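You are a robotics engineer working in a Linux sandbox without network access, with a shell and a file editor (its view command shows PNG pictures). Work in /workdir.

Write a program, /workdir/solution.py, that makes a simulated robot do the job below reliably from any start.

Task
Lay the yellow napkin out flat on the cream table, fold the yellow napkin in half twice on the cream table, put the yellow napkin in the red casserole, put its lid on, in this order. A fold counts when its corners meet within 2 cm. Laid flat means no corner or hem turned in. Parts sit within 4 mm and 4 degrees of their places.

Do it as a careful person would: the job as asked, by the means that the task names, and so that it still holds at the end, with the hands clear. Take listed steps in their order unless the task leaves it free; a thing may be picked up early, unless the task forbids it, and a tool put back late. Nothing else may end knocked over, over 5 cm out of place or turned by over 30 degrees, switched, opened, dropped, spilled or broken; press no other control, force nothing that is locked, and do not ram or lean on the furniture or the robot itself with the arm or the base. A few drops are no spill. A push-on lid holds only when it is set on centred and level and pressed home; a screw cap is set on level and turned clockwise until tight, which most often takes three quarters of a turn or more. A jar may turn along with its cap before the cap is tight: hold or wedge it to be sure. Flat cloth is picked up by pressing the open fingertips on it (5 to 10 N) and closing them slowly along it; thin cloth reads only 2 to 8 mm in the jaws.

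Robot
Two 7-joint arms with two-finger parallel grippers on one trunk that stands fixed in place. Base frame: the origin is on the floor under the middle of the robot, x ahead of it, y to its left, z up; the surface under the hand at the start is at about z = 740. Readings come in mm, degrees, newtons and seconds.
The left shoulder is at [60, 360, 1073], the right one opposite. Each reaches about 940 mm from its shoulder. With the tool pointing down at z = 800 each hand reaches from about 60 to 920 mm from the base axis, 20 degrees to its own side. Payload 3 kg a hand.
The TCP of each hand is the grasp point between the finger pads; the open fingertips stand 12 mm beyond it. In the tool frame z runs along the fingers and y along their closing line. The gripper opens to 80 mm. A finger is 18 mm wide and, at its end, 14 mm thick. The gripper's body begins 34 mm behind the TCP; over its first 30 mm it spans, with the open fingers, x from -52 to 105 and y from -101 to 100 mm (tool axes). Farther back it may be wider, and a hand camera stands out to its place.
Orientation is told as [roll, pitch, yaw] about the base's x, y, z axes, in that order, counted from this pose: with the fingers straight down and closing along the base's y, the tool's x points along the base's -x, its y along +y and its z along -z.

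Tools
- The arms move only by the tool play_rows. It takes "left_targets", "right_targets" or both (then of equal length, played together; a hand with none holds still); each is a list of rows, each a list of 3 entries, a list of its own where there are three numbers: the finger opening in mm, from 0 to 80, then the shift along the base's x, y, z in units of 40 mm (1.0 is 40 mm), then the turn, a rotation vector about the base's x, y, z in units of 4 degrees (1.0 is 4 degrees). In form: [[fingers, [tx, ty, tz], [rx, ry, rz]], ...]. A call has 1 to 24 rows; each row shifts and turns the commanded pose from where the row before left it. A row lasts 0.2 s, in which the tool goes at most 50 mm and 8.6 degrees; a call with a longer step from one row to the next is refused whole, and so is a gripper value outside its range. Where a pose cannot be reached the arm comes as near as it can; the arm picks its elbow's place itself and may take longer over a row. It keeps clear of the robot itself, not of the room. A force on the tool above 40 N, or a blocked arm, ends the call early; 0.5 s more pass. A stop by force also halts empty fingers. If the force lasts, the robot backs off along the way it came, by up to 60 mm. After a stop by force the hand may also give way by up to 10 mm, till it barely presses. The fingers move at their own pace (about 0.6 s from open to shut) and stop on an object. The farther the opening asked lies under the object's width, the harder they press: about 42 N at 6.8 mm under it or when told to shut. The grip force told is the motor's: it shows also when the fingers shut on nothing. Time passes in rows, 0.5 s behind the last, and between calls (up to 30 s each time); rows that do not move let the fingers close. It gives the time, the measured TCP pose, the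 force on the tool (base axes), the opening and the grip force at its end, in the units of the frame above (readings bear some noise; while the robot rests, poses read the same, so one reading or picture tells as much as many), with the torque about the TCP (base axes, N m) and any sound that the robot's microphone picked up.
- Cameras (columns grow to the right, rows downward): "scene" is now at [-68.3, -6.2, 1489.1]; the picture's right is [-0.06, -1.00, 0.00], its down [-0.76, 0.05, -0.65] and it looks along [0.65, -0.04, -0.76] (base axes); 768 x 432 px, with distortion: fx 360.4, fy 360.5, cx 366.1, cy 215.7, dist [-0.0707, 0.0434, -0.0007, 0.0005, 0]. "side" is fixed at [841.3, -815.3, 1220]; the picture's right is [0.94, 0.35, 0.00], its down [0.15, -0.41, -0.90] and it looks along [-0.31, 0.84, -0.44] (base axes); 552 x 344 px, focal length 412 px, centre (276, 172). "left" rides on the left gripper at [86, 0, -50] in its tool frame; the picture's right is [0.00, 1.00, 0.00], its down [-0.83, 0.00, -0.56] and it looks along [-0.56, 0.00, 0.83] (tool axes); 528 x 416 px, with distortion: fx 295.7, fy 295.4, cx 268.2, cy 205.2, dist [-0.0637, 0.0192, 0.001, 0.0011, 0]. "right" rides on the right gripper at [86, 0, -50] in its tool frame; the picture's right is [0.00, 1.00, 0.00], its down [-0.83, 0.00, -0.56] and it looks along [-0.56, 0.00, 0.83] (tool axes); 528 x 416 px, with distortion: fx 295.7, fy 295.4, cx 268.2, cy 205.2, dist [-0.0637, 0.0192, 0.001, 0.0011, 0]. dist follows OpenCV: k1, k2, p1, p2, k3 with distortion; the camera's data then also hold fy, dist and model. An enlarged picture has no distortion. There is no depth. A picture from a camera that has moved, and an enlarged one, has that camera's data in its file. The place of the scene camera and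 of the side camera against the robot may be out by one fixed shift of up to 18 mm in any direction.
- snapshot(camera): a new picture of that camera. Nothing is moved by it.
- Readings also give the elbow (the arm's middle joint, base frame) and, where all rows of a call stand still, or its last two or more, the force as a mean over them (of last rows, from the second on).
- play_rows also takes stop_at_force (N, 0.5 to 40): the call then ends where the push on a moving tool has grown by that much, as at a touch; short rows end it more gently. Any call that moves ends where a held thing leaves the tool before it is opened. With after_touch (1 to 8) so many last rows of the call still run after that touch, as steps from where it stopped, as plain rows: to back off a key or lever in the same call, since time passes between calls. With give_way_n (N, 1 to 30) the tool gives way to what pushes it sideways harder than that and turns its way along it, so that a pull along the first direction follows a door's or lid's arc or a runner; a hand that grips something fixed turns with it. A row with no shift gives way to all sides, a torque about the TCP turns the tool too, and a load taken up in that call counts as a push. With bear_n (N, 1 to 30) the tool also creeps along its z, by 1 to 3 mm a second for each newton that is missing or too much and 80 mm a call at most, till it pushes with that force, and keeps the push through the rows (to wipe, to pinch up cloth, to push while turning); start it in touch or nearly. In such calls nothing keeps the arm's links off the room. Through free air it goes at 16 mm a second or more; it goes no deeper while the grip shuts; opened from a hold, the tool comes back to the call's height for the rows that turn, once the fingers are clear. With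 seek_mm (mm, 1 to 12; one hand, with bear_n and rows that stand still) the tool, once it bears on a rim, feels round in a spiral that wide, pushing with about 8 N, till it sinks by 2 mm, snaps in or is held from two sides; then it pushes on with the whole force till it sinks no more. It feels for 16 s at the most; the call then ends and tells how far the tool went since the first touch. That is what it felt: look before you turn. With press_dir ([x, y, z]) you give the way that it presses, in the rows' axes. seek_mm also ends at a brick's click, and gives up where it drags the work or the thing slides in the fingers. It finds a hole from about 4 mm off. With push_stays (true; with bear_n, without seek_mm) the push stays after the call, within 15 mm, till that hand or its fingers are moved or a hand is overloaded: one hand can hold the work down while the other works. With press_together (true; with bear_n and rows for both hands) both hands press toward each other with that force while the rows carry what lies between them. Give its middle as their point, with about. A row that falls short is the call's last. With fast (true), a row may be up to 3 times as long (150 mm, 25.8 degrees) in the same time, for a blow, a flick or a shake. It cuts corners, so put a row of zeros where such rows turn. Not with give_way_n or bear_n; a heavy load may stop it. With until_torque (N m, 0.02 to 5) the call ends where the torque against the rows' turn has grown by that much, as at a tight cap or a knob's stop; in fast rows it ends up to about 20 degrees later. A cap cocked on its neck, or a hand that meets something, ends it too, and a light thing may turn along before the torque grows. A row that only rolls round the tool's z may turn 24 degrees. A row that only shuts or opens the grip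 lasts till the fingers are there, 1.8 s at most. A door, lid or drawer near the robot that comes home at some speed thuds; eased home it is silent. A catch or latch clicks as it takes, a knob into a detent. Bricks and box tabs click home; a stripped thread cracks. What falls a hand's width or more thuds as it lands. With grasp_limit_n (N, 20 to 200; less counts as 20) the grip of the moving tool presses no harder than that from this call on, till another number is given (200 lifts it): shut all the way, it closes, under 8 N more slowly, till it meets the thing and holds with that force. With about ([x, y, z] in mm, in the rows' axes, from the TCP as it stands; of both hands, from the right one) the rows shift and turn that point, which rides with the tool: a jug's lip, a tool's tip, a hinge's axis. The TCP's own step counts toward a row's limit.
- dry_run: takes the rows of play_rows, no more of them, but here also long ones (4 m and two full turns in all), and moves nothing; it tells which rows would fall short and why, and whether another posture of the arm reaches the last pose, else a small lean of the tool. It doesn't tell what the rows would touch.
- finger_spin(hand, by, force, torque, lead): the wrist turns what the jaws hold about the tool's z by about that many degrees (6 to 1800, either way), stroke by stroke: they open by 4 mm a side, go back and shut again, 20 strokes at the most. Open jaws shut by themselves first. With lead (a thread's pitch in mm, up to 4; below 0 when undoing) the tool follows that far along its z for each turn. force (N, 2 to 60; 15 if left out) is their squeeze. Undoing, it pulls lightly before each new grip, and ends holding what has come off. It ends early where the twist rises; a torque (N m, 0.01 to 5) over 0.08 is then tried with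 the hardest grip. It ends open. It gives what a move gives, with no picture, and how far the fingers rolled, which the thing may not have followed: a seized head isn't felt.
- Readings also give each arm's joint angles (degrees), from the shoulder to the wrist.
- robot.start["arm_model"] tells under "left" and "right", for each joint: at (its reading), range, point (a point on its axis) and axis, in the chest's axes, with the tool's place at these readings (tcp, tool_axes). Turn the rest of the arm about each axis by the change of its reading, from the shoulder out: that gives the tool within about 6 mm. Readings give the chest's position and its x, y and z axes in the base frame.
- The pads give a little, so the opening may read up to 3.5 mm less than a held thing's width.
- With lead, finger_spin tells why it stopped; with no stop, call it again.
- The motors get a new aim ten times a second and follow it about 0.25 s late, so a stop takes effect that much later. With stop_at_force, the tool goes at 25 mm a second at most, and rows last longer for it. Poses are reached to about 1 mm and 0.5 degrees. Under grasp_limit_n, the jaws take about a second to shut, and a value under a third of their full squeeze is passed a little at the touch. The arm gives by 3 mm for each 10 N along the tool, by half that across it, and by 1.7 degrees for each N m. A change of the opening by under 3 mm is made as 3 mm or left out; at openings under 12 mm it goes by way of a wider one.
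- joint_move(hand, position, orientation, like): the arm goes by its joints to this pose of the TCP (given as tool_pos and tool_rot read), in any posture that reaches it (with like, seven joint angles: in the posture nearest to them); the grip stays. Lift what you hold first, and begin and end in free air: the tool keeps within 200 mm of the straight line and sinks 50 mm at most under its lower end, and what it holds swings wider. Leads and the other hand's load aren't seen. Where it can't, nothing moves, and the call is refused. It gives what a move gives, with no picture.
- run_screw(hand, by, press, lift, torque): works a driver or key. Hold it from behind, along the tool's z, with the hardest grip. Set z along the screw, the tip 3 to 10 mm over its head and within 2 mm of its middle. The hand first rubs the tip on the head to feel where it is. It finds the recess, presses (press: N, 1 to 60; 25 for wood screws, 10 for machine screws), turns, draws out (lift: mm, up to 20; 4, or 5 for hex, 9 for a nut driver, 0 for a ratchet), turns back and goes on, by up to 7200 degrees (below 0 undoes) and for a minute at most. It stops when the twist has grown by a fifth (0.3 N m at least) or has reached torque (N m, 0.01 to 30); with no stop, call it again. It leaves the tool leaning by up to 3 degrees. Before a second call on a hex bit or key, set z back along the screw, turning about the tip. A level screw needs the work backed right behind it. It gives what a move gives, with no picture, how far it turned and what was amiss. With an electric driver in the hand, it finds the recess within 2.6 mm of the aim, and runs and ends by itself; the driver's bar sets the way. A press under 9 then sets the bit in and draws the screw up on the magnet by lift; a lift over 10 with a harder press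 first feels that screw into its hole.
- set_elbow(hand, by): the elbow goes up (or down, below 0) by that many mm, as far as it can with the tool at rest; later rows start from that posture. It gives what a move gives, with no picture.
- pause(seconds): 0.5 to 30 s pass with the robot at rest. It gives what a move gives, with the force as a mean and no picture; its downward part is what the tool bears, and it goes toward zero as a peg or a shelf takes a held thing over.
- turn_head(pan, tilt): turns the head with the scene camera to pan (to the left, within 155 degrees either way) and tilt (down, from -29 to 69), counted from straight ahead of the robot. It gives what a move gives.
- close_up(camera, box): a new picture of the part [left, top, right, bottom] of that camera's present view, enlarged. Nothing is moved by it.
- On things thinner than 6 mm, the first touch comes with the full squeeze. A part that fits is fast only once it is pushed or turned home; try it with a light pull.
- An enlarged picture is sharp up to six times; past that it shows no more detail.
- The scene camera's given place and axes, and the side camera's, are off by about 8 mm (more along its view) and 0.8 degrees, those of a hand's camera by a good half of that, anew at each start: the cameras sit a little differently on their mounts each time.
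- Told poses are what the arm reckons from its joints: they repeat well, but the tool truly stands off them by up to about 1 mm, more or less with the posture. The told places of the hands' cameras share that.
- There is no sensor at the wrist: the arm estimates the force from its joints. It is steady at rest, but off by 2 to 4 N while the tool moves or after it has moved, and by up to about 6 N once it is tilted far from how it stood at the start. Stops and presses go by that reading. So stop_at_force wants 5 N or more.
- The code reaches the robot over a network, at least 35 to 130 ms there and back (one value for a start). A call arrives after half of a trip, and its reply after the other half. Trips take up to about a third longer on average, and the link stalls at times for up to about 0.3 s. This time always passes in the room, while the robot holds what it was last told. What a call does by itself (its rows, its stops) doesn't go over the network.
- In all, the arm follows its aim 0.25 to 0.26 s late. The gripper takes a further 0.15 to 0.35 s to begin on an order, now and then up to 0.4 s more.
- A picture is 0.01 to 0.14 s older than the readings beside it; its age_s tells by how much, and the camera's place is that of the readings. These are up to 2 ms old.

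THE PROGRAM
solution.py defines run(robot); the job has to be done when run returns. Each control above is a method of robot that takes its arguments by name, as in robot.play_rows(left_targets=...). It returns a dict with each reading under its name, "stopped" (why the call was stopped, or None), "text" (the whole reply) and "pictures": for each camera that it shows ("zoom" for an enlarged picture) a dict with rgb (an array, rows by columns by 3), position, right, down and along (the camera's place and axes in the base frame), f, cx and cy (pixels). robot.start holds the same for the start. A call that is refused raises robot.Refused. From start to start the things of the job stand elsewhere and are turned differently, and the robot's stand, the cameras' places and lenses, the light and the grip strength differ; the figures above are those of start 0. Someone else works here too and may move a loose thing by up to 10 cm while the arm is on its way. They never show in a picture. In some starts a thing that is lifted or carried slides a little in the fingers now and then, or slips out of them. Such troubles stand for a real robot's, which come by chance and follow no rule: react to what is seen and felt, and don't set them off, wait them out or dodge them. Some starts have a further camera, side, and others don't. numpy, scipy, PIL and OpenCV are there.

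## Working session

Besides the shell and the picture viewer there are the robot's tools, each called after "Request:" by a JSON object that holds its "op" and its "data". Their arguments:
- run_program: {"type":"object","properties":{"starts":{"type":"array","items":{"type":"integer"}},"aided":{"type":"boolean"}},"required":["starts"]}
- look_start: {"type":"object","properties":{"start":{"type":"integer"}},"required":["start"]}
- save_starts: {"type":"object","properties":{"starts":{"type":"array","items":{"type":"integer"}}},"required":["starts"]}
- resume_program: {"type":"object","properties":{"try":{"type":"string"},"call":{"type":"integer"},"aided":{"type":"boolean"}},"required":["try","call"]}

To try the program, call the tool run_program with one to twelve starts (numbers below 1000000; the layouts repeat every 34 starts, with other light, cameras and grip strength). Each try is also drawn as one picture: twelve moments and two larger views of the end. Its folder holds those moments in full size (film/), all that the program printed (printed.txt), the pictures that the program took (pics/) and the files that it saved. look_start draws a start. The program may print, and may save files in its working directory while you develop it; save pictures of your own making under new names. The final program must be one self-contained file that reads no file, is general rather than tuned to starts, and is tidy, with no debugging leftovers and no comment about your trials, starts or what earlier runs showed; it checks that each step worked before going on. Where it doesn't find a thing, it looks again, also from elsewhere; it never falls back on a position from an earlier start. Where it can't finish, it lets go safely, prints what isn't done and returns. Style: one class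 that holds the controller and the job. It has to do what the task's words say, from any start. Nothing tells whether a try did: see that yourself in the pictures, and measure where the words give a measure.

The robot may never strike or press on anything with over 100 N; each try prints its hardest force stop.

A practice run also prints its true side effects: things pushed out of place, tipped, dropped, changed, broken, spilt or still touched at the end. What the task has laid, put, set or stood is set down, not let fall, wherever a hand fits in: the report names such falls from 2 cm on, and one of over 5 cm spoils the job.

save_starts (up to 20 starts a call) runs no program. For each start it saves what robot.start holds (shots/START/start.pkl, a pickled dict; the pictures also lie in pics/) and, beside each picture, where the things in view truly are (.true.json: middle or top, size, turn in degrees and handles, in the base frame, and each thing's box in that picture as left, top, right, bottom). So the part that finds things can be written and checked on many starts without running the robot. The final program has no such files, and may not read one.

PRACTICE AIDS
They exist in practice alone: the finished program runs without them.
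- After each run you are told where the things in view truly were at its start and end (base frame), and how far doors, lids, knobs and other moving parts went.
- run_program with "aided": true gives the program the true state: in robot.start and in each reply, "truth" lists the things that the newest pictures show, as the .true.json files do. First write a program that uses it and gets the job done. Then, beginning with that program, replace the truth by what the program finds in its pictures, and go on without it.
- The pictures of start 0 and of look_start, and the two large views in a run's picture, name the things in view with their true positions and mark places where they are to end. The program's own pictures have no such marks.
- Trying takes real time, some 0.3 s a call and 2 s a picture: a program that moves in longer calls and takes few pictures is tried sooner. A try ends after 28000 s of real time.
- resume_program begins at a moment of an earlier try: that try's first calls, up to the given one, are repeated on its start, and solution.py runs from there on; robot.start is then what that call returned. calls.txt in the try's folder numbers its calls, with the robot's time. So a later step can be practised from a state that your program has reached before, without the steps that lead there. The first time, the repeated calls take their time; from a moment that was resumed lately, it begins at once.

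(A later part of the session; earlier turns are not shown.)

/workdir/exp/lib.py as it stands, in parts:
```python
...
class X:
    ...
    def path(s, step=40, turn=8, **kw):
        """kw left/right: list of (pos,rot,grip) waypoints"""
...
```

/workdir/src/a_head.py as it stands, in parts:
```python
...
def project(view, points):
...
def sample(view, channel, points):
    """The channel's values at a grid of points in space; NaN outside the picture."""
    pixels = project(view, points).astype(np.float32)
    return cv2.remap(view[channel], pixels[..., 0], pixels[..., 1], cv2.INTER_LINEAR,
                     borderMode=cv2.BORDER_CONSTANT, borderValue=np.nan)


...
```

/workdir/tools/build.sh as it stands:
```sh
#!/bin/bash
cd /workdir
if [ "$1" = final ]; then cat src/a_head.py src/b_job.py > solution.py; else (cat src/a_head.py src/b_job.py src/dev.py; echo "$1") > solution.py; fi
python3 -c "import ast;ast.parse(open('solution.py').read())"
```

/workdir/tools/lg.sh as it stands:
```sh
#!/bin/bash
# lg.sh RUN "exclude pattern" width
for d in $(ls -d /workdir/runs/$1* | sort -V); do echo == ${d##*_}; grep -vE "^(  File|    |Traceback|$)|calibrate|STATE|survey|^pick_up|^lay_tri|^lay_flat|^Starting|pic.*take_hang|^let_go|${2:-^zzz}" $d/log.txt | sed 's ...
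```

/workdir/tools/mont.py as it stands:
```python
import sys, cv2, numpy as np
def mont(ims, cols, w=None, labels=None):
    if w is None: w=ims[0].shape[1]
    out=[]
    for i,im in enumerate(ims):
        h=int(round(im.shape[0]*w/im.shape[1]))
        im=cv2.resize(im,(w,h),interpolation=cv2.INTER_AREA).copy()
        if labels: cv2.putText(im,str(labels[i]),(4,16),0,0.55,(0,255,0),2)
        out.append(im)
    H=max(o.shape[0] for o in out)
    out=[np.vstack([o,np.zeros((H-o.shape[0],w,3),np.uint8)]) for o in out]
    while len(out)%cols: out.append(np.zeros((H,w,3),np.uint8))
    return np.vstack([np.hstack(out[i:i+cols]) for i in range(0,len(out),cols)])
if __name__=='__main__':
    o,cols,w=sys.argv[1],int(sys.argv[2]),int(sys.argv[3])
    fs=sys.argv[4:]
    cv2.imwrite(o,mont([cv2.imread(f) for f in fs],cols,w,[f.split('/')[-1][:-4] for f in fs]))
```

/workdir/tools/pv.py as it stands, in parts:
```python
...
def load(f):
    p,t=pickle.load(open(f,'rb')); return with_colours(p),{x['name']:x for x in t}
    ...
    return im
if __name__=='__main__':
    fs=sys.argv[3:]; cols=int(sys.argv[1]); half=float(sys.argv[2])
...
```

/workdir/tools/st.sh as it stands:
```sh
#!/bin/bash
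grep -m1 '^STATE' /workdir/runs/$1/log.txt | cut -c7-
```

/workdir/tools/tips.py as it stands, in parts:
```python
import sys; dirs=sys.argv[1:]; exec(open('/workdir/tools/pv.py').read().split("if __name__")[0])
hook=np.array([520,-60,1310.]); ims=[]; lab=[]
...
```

```bash
cd /workdir && tools/lg.sh 089_start121 "^zzz" 170 | head -22; tools/lg.sh 089_start122 "^zzz" 200 | sed -n '12,24p'; tools/lg.sh 089_start120 "^zzz" 170 | grep -A1 "second_fold\|first_fold" | grep pic;  tools/lg.sh 089_start119 "^zzz" 170 | grep -A1 "second_fold\|first_fold" | grep pic; R=runs/089_start; python3 tools/pv.py 4 0 ${R}119/v27* ${R}119/v28* ${R}121/*lay_tri* ${R}121/*draw_in* | head
```

```text
== start121
  pic 12 call 27 pick_up open 0.54 top 768 pair 192 all 405 oc [[580,-203,741],[462,-276,741],[662,-143,743],[852,-168,749]]
pinch 33 61 [] gaps 80.0 2.4
take_hanging_tip 45 82 330.9 gaps 2.0 2.4 q [37,16,-4,126,111,63,-143] [6,2,28,81,-1,97,34]
hand_over 48 89 left 
take_hanging_tip 62 113 317.8 gaps 2.0 1.8 q [25,1,8,82,0,97,74] [24,21,8,116,106,59,-139]
hand_over 65 121 right 
take_hanging_tip 98 170 378.1 gaps 1.6 1.8 q [36,19,-1,128,114,64,-149] [16,2,17,81,-1,97,73]
  pic 28 call 104 lay_triangle open 0.53 top 775 pair 268 all 367 oc [[546,479,741],[322,309,769],[491,515,742],[320,675,742]]
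pinch 110 198 [] gaps 2.2 1.6
pull_taut 113 205 258.7 gaps 2.2 1.6
spread 119 224 True  q [-21,7,-15,129,12,79,-139] [2,-29,-19,148,-10,60,-10]
  pic 29 call 121 draw_in open 0.34 top 56 pair 151 all 274 oc [[260,658,1],[257,468,1],[320,605,1],[220,739,2]]
FAIL draw_in 153 271 RuntimeError('the napkin is nowhere to be seen')
  pic 44 call 161 pick_up open 0.34 top 56 pair 151 all 274 oc [[260,658,1],[257,468,1],[320,605,1],[220,739,2]]
FAIL pick_up 193 320 RuntimeError('the napkin is nowhere to be seen')
  pic 59 call 201 pick_up open 0.34 top 56 pair 151 all 274 oc [[260,658,1],[257,468,1],[320,605,1],[220,739,2]]
FAIL pick_up 233 368 RuntimeError('the napkin is nowhere to be seen')
EXC Traceback (most recent call last):
RuntimeError: too many tries went wrong
pinch 85 188 [] gaps 2.0 2.0
pull_taut 88 193 251.7 gaps 2.0 2.0
  pic 19 call 94 first_fold open 0.54 top 754 pair 5 all 296 oc [[319,549,741],[317,258,745],[315,253,745],[317,546,741]]
  box [[313,252],[464,241],[464,548],[318,549]] [152. 307. 145. 297.] 0.991
first_fold 94 212   q [-4,-5,0,135,-2,76,-3] [-16,-27,-1,147,0,60,-17]
STOP 97 217 stopped in row 2 (left hand): the force on the tool passed its limit at 40 N (the readings are from after the stop); the commanded pose is now the mea
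FAIL second_fold 97 217 RuntimeError('stopped in row 2 (left hand): the force on the tool passed its limit at 40 N (the readings are from after the stop); the commanded pose is now the
  pic 20 call 105 pick_up open 0.54 top 754 pair 5 all 296 oc [[319,549,741],[317,258,745],[315,253,745],[317,546,741]]
SHORT 108 hed as far as the arm can: row 21 (row 21: the arm would meet the other arm; short by 17.0 mm and 2.0 degrees) [ -5. -23. -14. 144.  -6.  59. -15.] [117.  71. -72.  92.  70.  72. 119.]
FAIL pinch 108 235 RuntimeError('a pose was out of reach')
  pic 21 call 117 pick_up open 0.54 top 754 pair 5 all 296 oc [[319,549,741],[317,258,745],[315,253,745],[317,546,741]]
SHORT 120 hed as far as the arm can: row 21 (row 21: the arm would meet the other arm; short by 19.0 mm and 2.0 degrees) [ -5. -23. -14. 144.  -6.  59. -15.] [116.  70. -71.  92.  69.  72. 118.]
FAIL pinch 120 260 RuntimeError('a pose was out of reach')
  pic 22 call 105 first_fold open 0.52 top 755 pair 9 all 299 oc [[315,255,741],[316,263,745],[317,554,741],[312,551,741]]
  pic 23 call 113 second_fold open 0.48 top 755 pair 10 all 286 oc [[515,609,741],[506,610,745],[230,616,714],[233,613,715]]
  pic 24 call 119 second_fold open 0.47 top 755 pair 10 all 278 oc [[509,612,741],[500,612,745],[233,615,705],[236,613,706]]
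  pic 25 call 130 second_fold open 0.26 top 773 pair 25 all 44 oc [[517,613,741],[509,612,742],[549,629,748],[532,612,754]]
  pic 26 call 138 pick_up open 0.26 top 773 pair 25 all 44 oc [[517,613,741],[509,612,742],[549,629,748],[532,612,754]]
  pic 36 call 223 first_fold open 0.52 top 755 pair 13 all 300 oc [[312,248,745],[315,258,752],[317,544,742],[313,548,741]]
  pic 37 call 231 second_fold open 0.52 top 754 pair 12 all 293 oc [[522,584,745],[513,588,751],[232,618,731],[231,616,725]]
  pic 38 call 237 second_fold open 0.47 top 754 pair 12 all 271 oc [[508,610,745],[498,613,751],[240,614,707],[243,611,703]]
  pic 39 call 248 second_fold open 0.31 top 760 pair 14 all 27 oc [[509,610,741],[503,612,741],[530,612,742],[520,605,748]]
  pic 40 call 256 pick_up open 0.31 top 760 pair 14 all 27 oc [[509,610,741],[503,612,741],[530,612,742],[520,605,748]]
  pic 47 call 337 first_fold open 0.55 top 766 pair 82 all 323 oc [[324,535,752],[356,246,745],[284,284,741],[328,568,741]]
  pic 22 call 105 first_fold open 0.52 top 754 pair 6 all 298 oc [[318,546,743],[314,250,743],[318,254,741],[318,548,742]]
  pic 23 call 113 second_fold open 0.53 top 752 pair 7 all 297 oc [[223,618,739],[518,587,745],[515,590,741],[223,619,732]]
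  pic 24 call 119 second_fold open 0.5 top 752 pair 9 all 288 oc [[223,614,720],[510,611,744],[506,614,741],[227,616,712]]
  pic 25 call 130 second_fold open 0.28 top 769 pair 8 all 12 oc [[529,608,743],[527,613,742],[520,616,741],[525,610,745]]
  pic 26 call 138 stow open 0.28 top 769 pair 8 all 10 oc [[216,680,737],[220,679,737],[226,680,738],[219,682,744]]
  pic 45 call 254 first_fold open 0.54 top 761 pair 11 all 303 oc [[315,251,741],[314,262,742],[318,554,741],[314,547,741]]
  pic 46 call 262 second_fold open 0.51 top 752 pair 11 all 294 oc [[518,593,741],[509,593,741],[226,621,717],[228,615,726]]
  pic 47 call 268 second_fold open 0.5 top 751 pair 19 all 282 oc [[507,612,741],[498,612,741],[238,616,701],[226,612,715]]
  pic 48 call 279 second_fold open 0.3 top 761 pair 8 all 31 oc [[518,613,741],[510,614,741],[538,620,742],[541,614,741]]
  pic 49 call 287 pick_up open 0.3 top 761 pair 8 all 31 oc [[518,613,741],[510,614,741],[538,620,742],[541,614,741]]
```

View /workdir/view/m0.png

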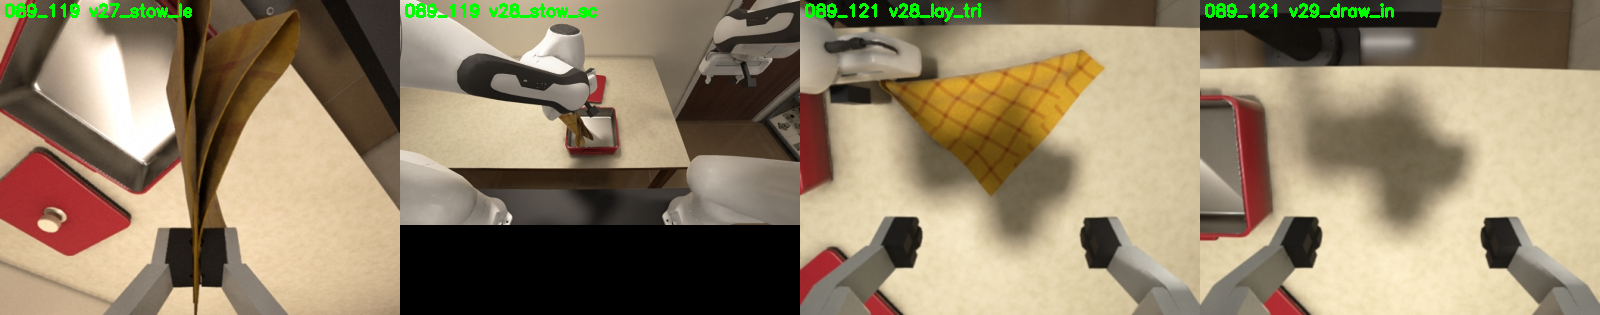

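```bash
cd /workdir && sed -n '110,121p' runs/089_start121/calls.txt; tools/build.sh "def DEV(job):
    restore(job, $(tools/st.sh 089_start121))
    def P(): job.picture('scene'); print(job.position('left'), job.position('right'), job.gap('left'), job.gap('right'))
    y, far = job.line, max(540.0, job.edge + 260)
    width = span(job.position('left'), job.position('right'))
    def station(x, z, lean):
        return {'left': ([x, y + width, z], Rotation.from_euler('x', -30 * lean, degrees=True) * turned(-90, 20 * lean)),
                    'right': ([x, y, z], turned(45 - 40 * lean, 30 * lean))}
    P()
    job.carry([station(far - 10, 1000, 0), station(far - 90, 915, 0), station(job.edge + 60, 820, 0.6), station(job.edge - 15, 778, 1)], step=20); P()
    job.grip(HANDS, [30, 50, 50]); P()
    for d in ([-25, 0, 15], [15, 0, 55], [90, 0, 45], [90, 0, 45]):
        job.move({hand: [(job.position(hand) + d,)] for hand in HANDS}); P()
"
```

```text
110 198.1 s play_rows
111 201.1 s play_rows
112 204.0 s play_rows
113 204.8 s play_rows
114 206.3 s play_rows
115 207.9 s pause
116 213.1 s play_rows
117 215.6 s play_rows
118 218.7 s play_rows
119 223.9 s play_rows
120 228.7 s play_rows
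121 228.8 s snapshot
```

Request:
{"op": "resume_program", "data": {"try": "089_start121", "call": 115, "aided": true}}

```text
start 121: the program ran to its end; ended at 223 s after 13 calls; force stops 0; side effects: chapati cloth on the floor; picture: runs/090_start121/film.png
truly, at the start (base frame, mm): yellow napkin middle [650.0, -206.0, 746.0], its own corners [[580.0, -203.0, 741.0], [462.0, -276.0, 741.0], [662.0, -143.0, 743.0], [852.0, -168.0, 749.0]], 54% lying open; cream table top [647.0, 445.0, 740.0], turned -90.0 degrees; hot box top [415.0, 80.0, 748.0], turned -90.0 degrees; red casserole lid middle [795.0, 152.0, 763.0], turned 128.0 degrees; red casserole middle [415.0, 80.0, 775.0], turned -90.0 degrees
truly, at the end (base frame, mm): yellow napkin middle [245.0, 528.0, 17.0], its own corners [[167.0, 614.0, 1.0], [250.0, 475.0, 1.0], [193.0, 581.0, 19.0], [227.0, 673.0, 1.0]], 31% lying open; cream table top [647.0, 445.0, 740.0], turned -90.0 degrees; hot box top [415.0, 80.0, 748.0], turned -90.0 degrees; red casserole lid middle [795.0, 152.0, 763.0], turned 128.0 degrees; red casserole middle [415.0, 80.0, 775.0], turned -90.0 degrees
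```

```bash
cd /workdir; cat runs/090*/log.txt | cut -c1-170 | tail -n +2; cat > tools/crop.py <<'E'
# crop.py cols x0 y0 x1 y1 files : raw pictures cropped
import sys,pickle,cv2,numpy as np; sys.path.insert(0,'/workdir/tools')
from mont import mont
c,x0,y0,x1,y1=map(int,sys.argv[1:6]); fs=sys.argv[6:]
cv2.imwrite('/workdir/view/m0.png',mont([np.ascontiguousarray(pickle.load(open(f,'rb'))[0]['rgb'][y0:y1,x0:x1,::-1]) for f in fs],c,min(450,1800//c),[f.split('/')[-1][:11] for f in fs]))
E
python3 tools/crop.py 4 0 100 400 432 runs/090*/v*
```

```text
  pic 1 call 1 P open 0.16 top 1050 pair 275 all 372 oc [[557, 594, 1027], [532, 301, 1042], [528, 576, 1027], [551, 570, 786]]
[ 540.9  567.4 1040.3] [ 540.3  309.1 1040.1] 2.2 1.6
  pic 2 call 3 P open 0.35 top 788 pair 259 all 340 oc [[231, 576, 739], [230, 311, 788], [224, 568, 759], [441, 573, 741]]
[235.4 566.1 777. ] [236.4 311.4 778.5] 2.2 1.8
  pic 3 call 5 P open 0.31 top 70 pair 121 all 195 oc [[167, 614, 1], [250, 475, 1], [198, 583, 18], [210, 666, 1]]
[233.8 564.8 776.3] [234.8 312.4 778.8] 50.2 49.6
  pic 4 call 7 P open 0.31 top 64 pair 122 all 199 oc [[167, 614, 1], [250, 475, 1], [193, 581, 19], [227, 673, 1]]
[212.4 568.7 792.5] [213.1 309.3 792.5] 50.2 49.6
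  pic 5 call 9 P open 0.31 top 64 pair 122 all 199 oc [[167, 614, 1], [250, 475, 1], [193, 581, 19], [227, 673, 1]]
[227.2 568.4 847.4] [227.8 310.1 847.8] 50.2 49.6
  pic 6 call 11 P open 0.31 top 64 pair 122 all 199 oc [[167, 614, 1], [250, 475, 1], [193, 581, 19], [227, 673, 1]]
[315.9 568.9 892.4] [317.2 310.1 892.6] 50.2 49.6
  pic 7 call 13 P open 0.31 top 64 pair 122 all 199 oc [[167, 614, 1], [250, 475, 1], [193, 581, 19], [227, 673, 1]]
[406. 569. 937.] [407.3 309.5 937.4] 50.2 49.6
```

View /workdir/view/m0.png

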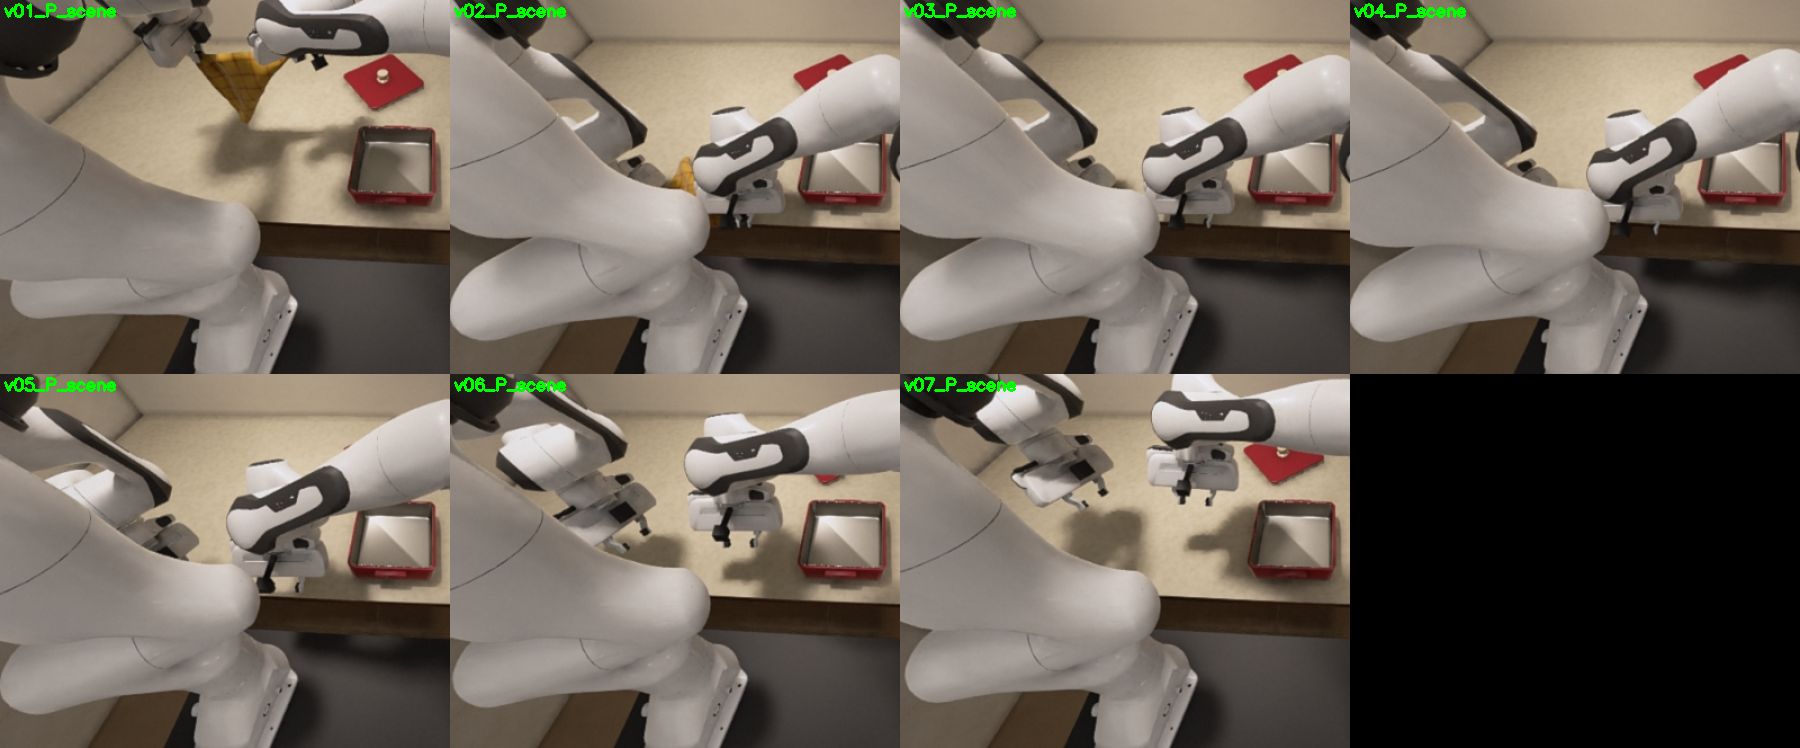

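```bash
cd /workdir && R=runs/089_start; tools/lg.sh 089_start124 "^zzz|^take_h|^pull|box" 170 | head -50;  tools/lg.sh 089_start120 "^zzz|^take_h|^pull|box" 170 | tail -16; python3 tools/pv.py 5 230 ${R}124/*draw_in* ${R}120/v45* ${R}119/v69* ${R}124/*lay_flat* ${R}120/v46* ${R}119/v70*
```

```text
== start124
  pic 12 call 27 pick_up open 0.55 top 769 pair 177 all 405 oc [[667,-249,741],[575,-351,742],[735,-163,743],[906,-118,749]]
pinch 33 62 ['right'] gaps 80.0 0.0
pinch 40 73 [] gaps 80.0 1.8
  pic 16 call 59 lay_triangle open 0.45 top 771 pair 273 all 329 oc [[559,448,741],[391,295,750],[561,436,741],[349,621,759]]
pinch 65 125 [] gaps 2.1 1.8
spread 74 150 True  q [-18,9,-9,127,17,78,-132] [-16,-27,-2,148,0,60,-18]
  pic 17 call 76 draw_in open 0.73 top 759 pair 262 all 355 oc [[525,287,741],[266,290,699],[280,502,635],[474,574,742]]
draw_in 83 174  
  pic 18 call 85 lay_flat open 1.0 top 754 pair 288 all 404 oc [[627,285,741],[379,326,746],[327,555,744],[621,573,742]]
FAIL lay_flat 85 177 RuntimeError('the napkin does not lie flat')
  pic 19 call 93 pick_up open 1.0 top 754 pair 288 all 404 oc [[627,285,741],[379,326,746],[327,555,744],[621,573,742]]
pinch 99 204 [] gaps 2.3 80.0
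  pic 23 call 118 lay_triangle open 0.47 top 785 pair 234 all 312 oc [[418,593,750],[539,444,743],[368,285,741],[558,477,741]]
pinch 124 256 [] gaps 2.3 1.6
spread 133 280 True  q [-27,11,-3,124,14,79,-133] [-10,-27,-7,148,-3,60,-15]
  pic 24 call 135 draw_in open 0.57 top 754 pair 231 all 357 oc [[485,540,741],[420,275,741],[288,279,598],[280,561,636]]
draw_in 142 302  
  pic 25 call 144 lay_flat open 0.95 top 754 pair 278 all 404 oc [[619,540,741],[579,265,741],[308,282,741],[319,541,749]]
FAIL lay_flat 144 306 RuntimeError('the napkin does not lie flat')
  pic 26 call 152 pick_up open 0.95 top 754 pair 278 all 404 oc [[619,540,741],[579,265,741],[308,282,741],[319,541,749]]
pinch 158 329 [] gaps 2.3 79.8
  pic 30 call 177 lay_triangle open 0.39 top 773 pair 229 all 306 oc [[424,577,748],[554,448,741],[363,277,750],[522,442,740]]
pinch 183 380 [] gaps 2.1 1.8
spread 192 406 True  q [-20,10,-10,125,16,79,-133] [-7,-27,-11,148,-6,60,-13]
  pic 31 call 194 draw_in open 0.78 top 748 pair 253 all 400 oc [[478,604,741],[286,529,640],[295,252,690],[535,314,741]]
draw_in 202 430  
  pic 32 call 204 lay_flat open 0.99 top 750 pair 292 all 425 oc [[620,603,741],[329,585,746],[328,294,741],[617,306,741]]
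pinch 211 457 ['right'] gaps 2.1 0.0
pinch 217 465 ['right'] gaps 2.1 0.0
pinch 224 480 [] gaps 2.1 2.3
  pic 33 call 233 first_fold open 0.6 top 764 pair 117 all 357 oc [[374,586,741],[381,513,748],[423,232,741],[328,299,753]]
FAIL first_fold 233 505 RuntimeError("the fold's corners do not meet")
EXC Traceback (most recent call last):
RuntimeError: too many tries went wrong
  pic 40 call 256 pick_up open 0.31 top 760 pair 14 all 27 oc [[509,610,741],[503,612,741],[530,612,742],[520,605,748]]
STOP 261 547 stopped in row 4 (left hand): the held thing left the tool; the commanded pose is now the measured one
pinch 263 554 [] gaps 2.2 80.0
  pic 44 call 282 lay_triangle open 0.41 top 787 pair 232 all 298 oc [[507,442,741],[319,279,746],[384,502,741],[357,575,742]]
pinch 288 606 [] gaps 2.0 1.8
spread 297 631 True  q [-10,3,-22,134,14,76,-134] [-10,-27,-7,148,-4,60,-15]
  pic 45 call 299 draw_in open 0.74 top 767 pair 232 all 358 oc [[226,516,626],[249,259,701],[472,306,742],[400,577,767]]
draw_in 306 655  
  pic 46 call 308 lay_flat open 0.99 top 762 pair 290 all 406 oc [[303,579,748],[307,289,744],[600,303,742],[585,584,762]]
pinch 315 682 ['right'] gaps 2.3 0.0
pinch 321 690 ['right'] gaps 2.3 0.0
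pinch 328 702 [] gaps 2.3 2.0
  pic 47 call 337 first_fold open 0.55 top 766 pair 82 all 323 oc [[324,535,752],[356,246,745],[284,284,741],[328,568,741]]
FAIL first_fold 337 725 RuntimeError("the fold's corners do not meet")
EXC Traceback (most recent call last):
RuntimeError: too many tries went wrong
```

View /workdir/view/m0.png

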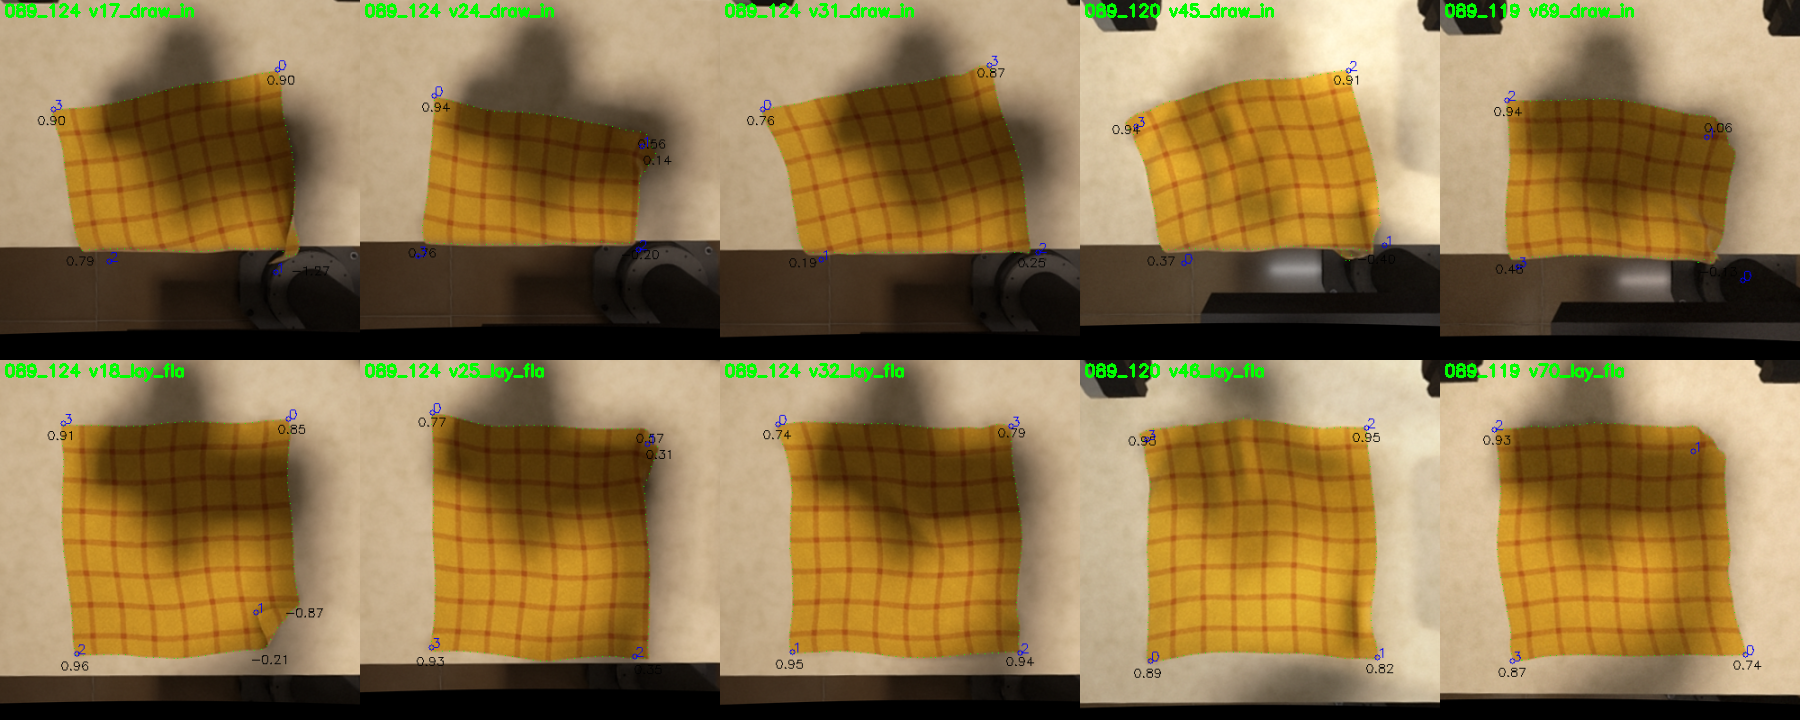

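```bash
cd /workdir && cat > /tmp/h.py <<'E'
import sys,glob,pickle; sys.path.insert(0,'/workdir/tools')
exec(open('/workdir/tools/pv.py').read().split("if __name__")[0])
fs=sorted(glob.glob('runs/08[13]*/*spread_scene.pkl'))+['runs/090_start121/v01_P_scene.pkl']
ims=[]
for f in fs:
    v,t=load(f); y=310 if '090' in f else 275
    g=np.stack(np.broadcast_arrays(540.,np.arange(y+330,y-70,-2.)[None,:],np.arange(1080,720,-2.)[:,None]),-1)
    uv=project(v,g).astype(np.float32)
    im=cv2.remap(np.ascontiguousarray(v['rgb'][...,::-1]),uv[...,0],uv[...,1],cv2.INTER_CUBIC)
    ye=sample(v,'yellow',g)>0.17
    cs,_=cv2.findContours(ye.astype(np.uint8),cv2.RETR_EXTERNAL,cv2.CHAIN_APPROX_NONE); cv2.drawContours(im,cs,-1,(0,255,0),1)
    cv2.putText(im,str(ye.sum()*4),(5,170),0,0.5,(0,0,255),1)
    ims.append(im)
cv2.imwrite('view/m0.png',mont(ims,6,290,[f.split('/')[1] for f in fs]))
E
python3 /tmp/h.py
```

```text
(no output)
```

View /workdir/view/m0.png

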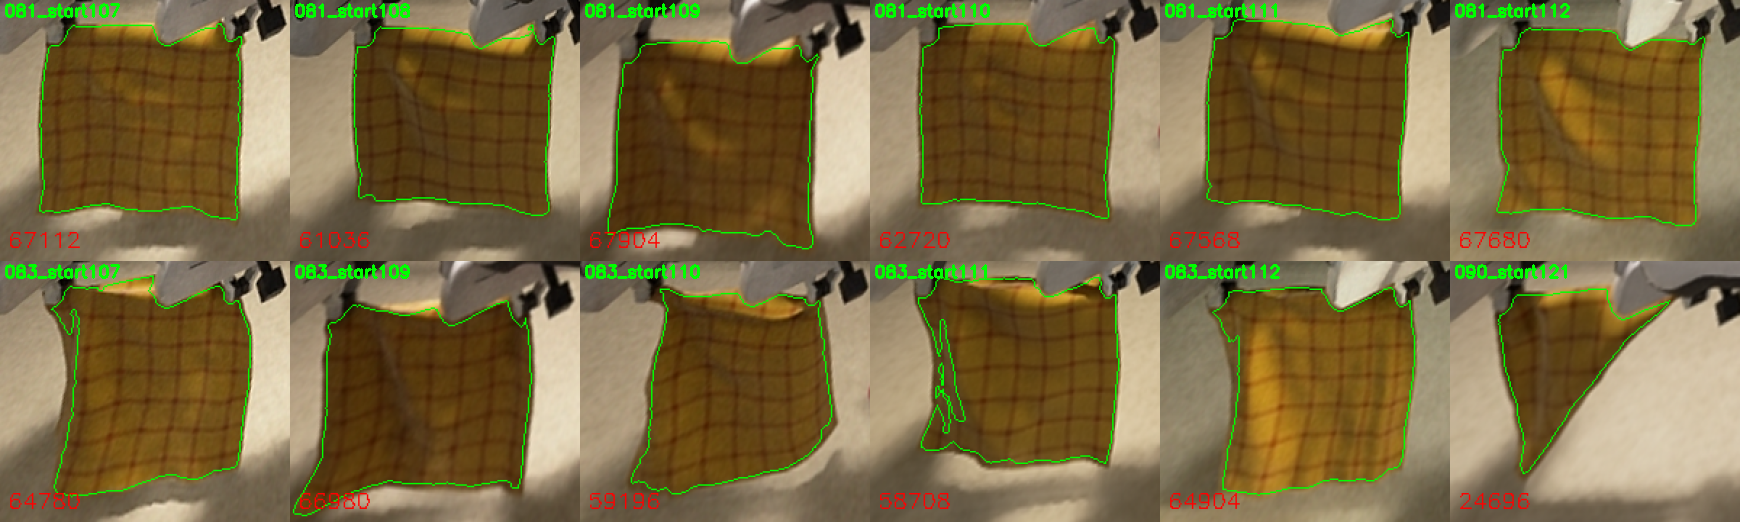

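```bash
cd /workdir && R=runs/089_start; python3 tools/pv.py 6 230 ${R}119/*lay_tri* ${R}120/*lay_tri* ${R}124/*lay_tri* ; ls ${R}119/*lay_tri* | wc -l
```

```text
6
```

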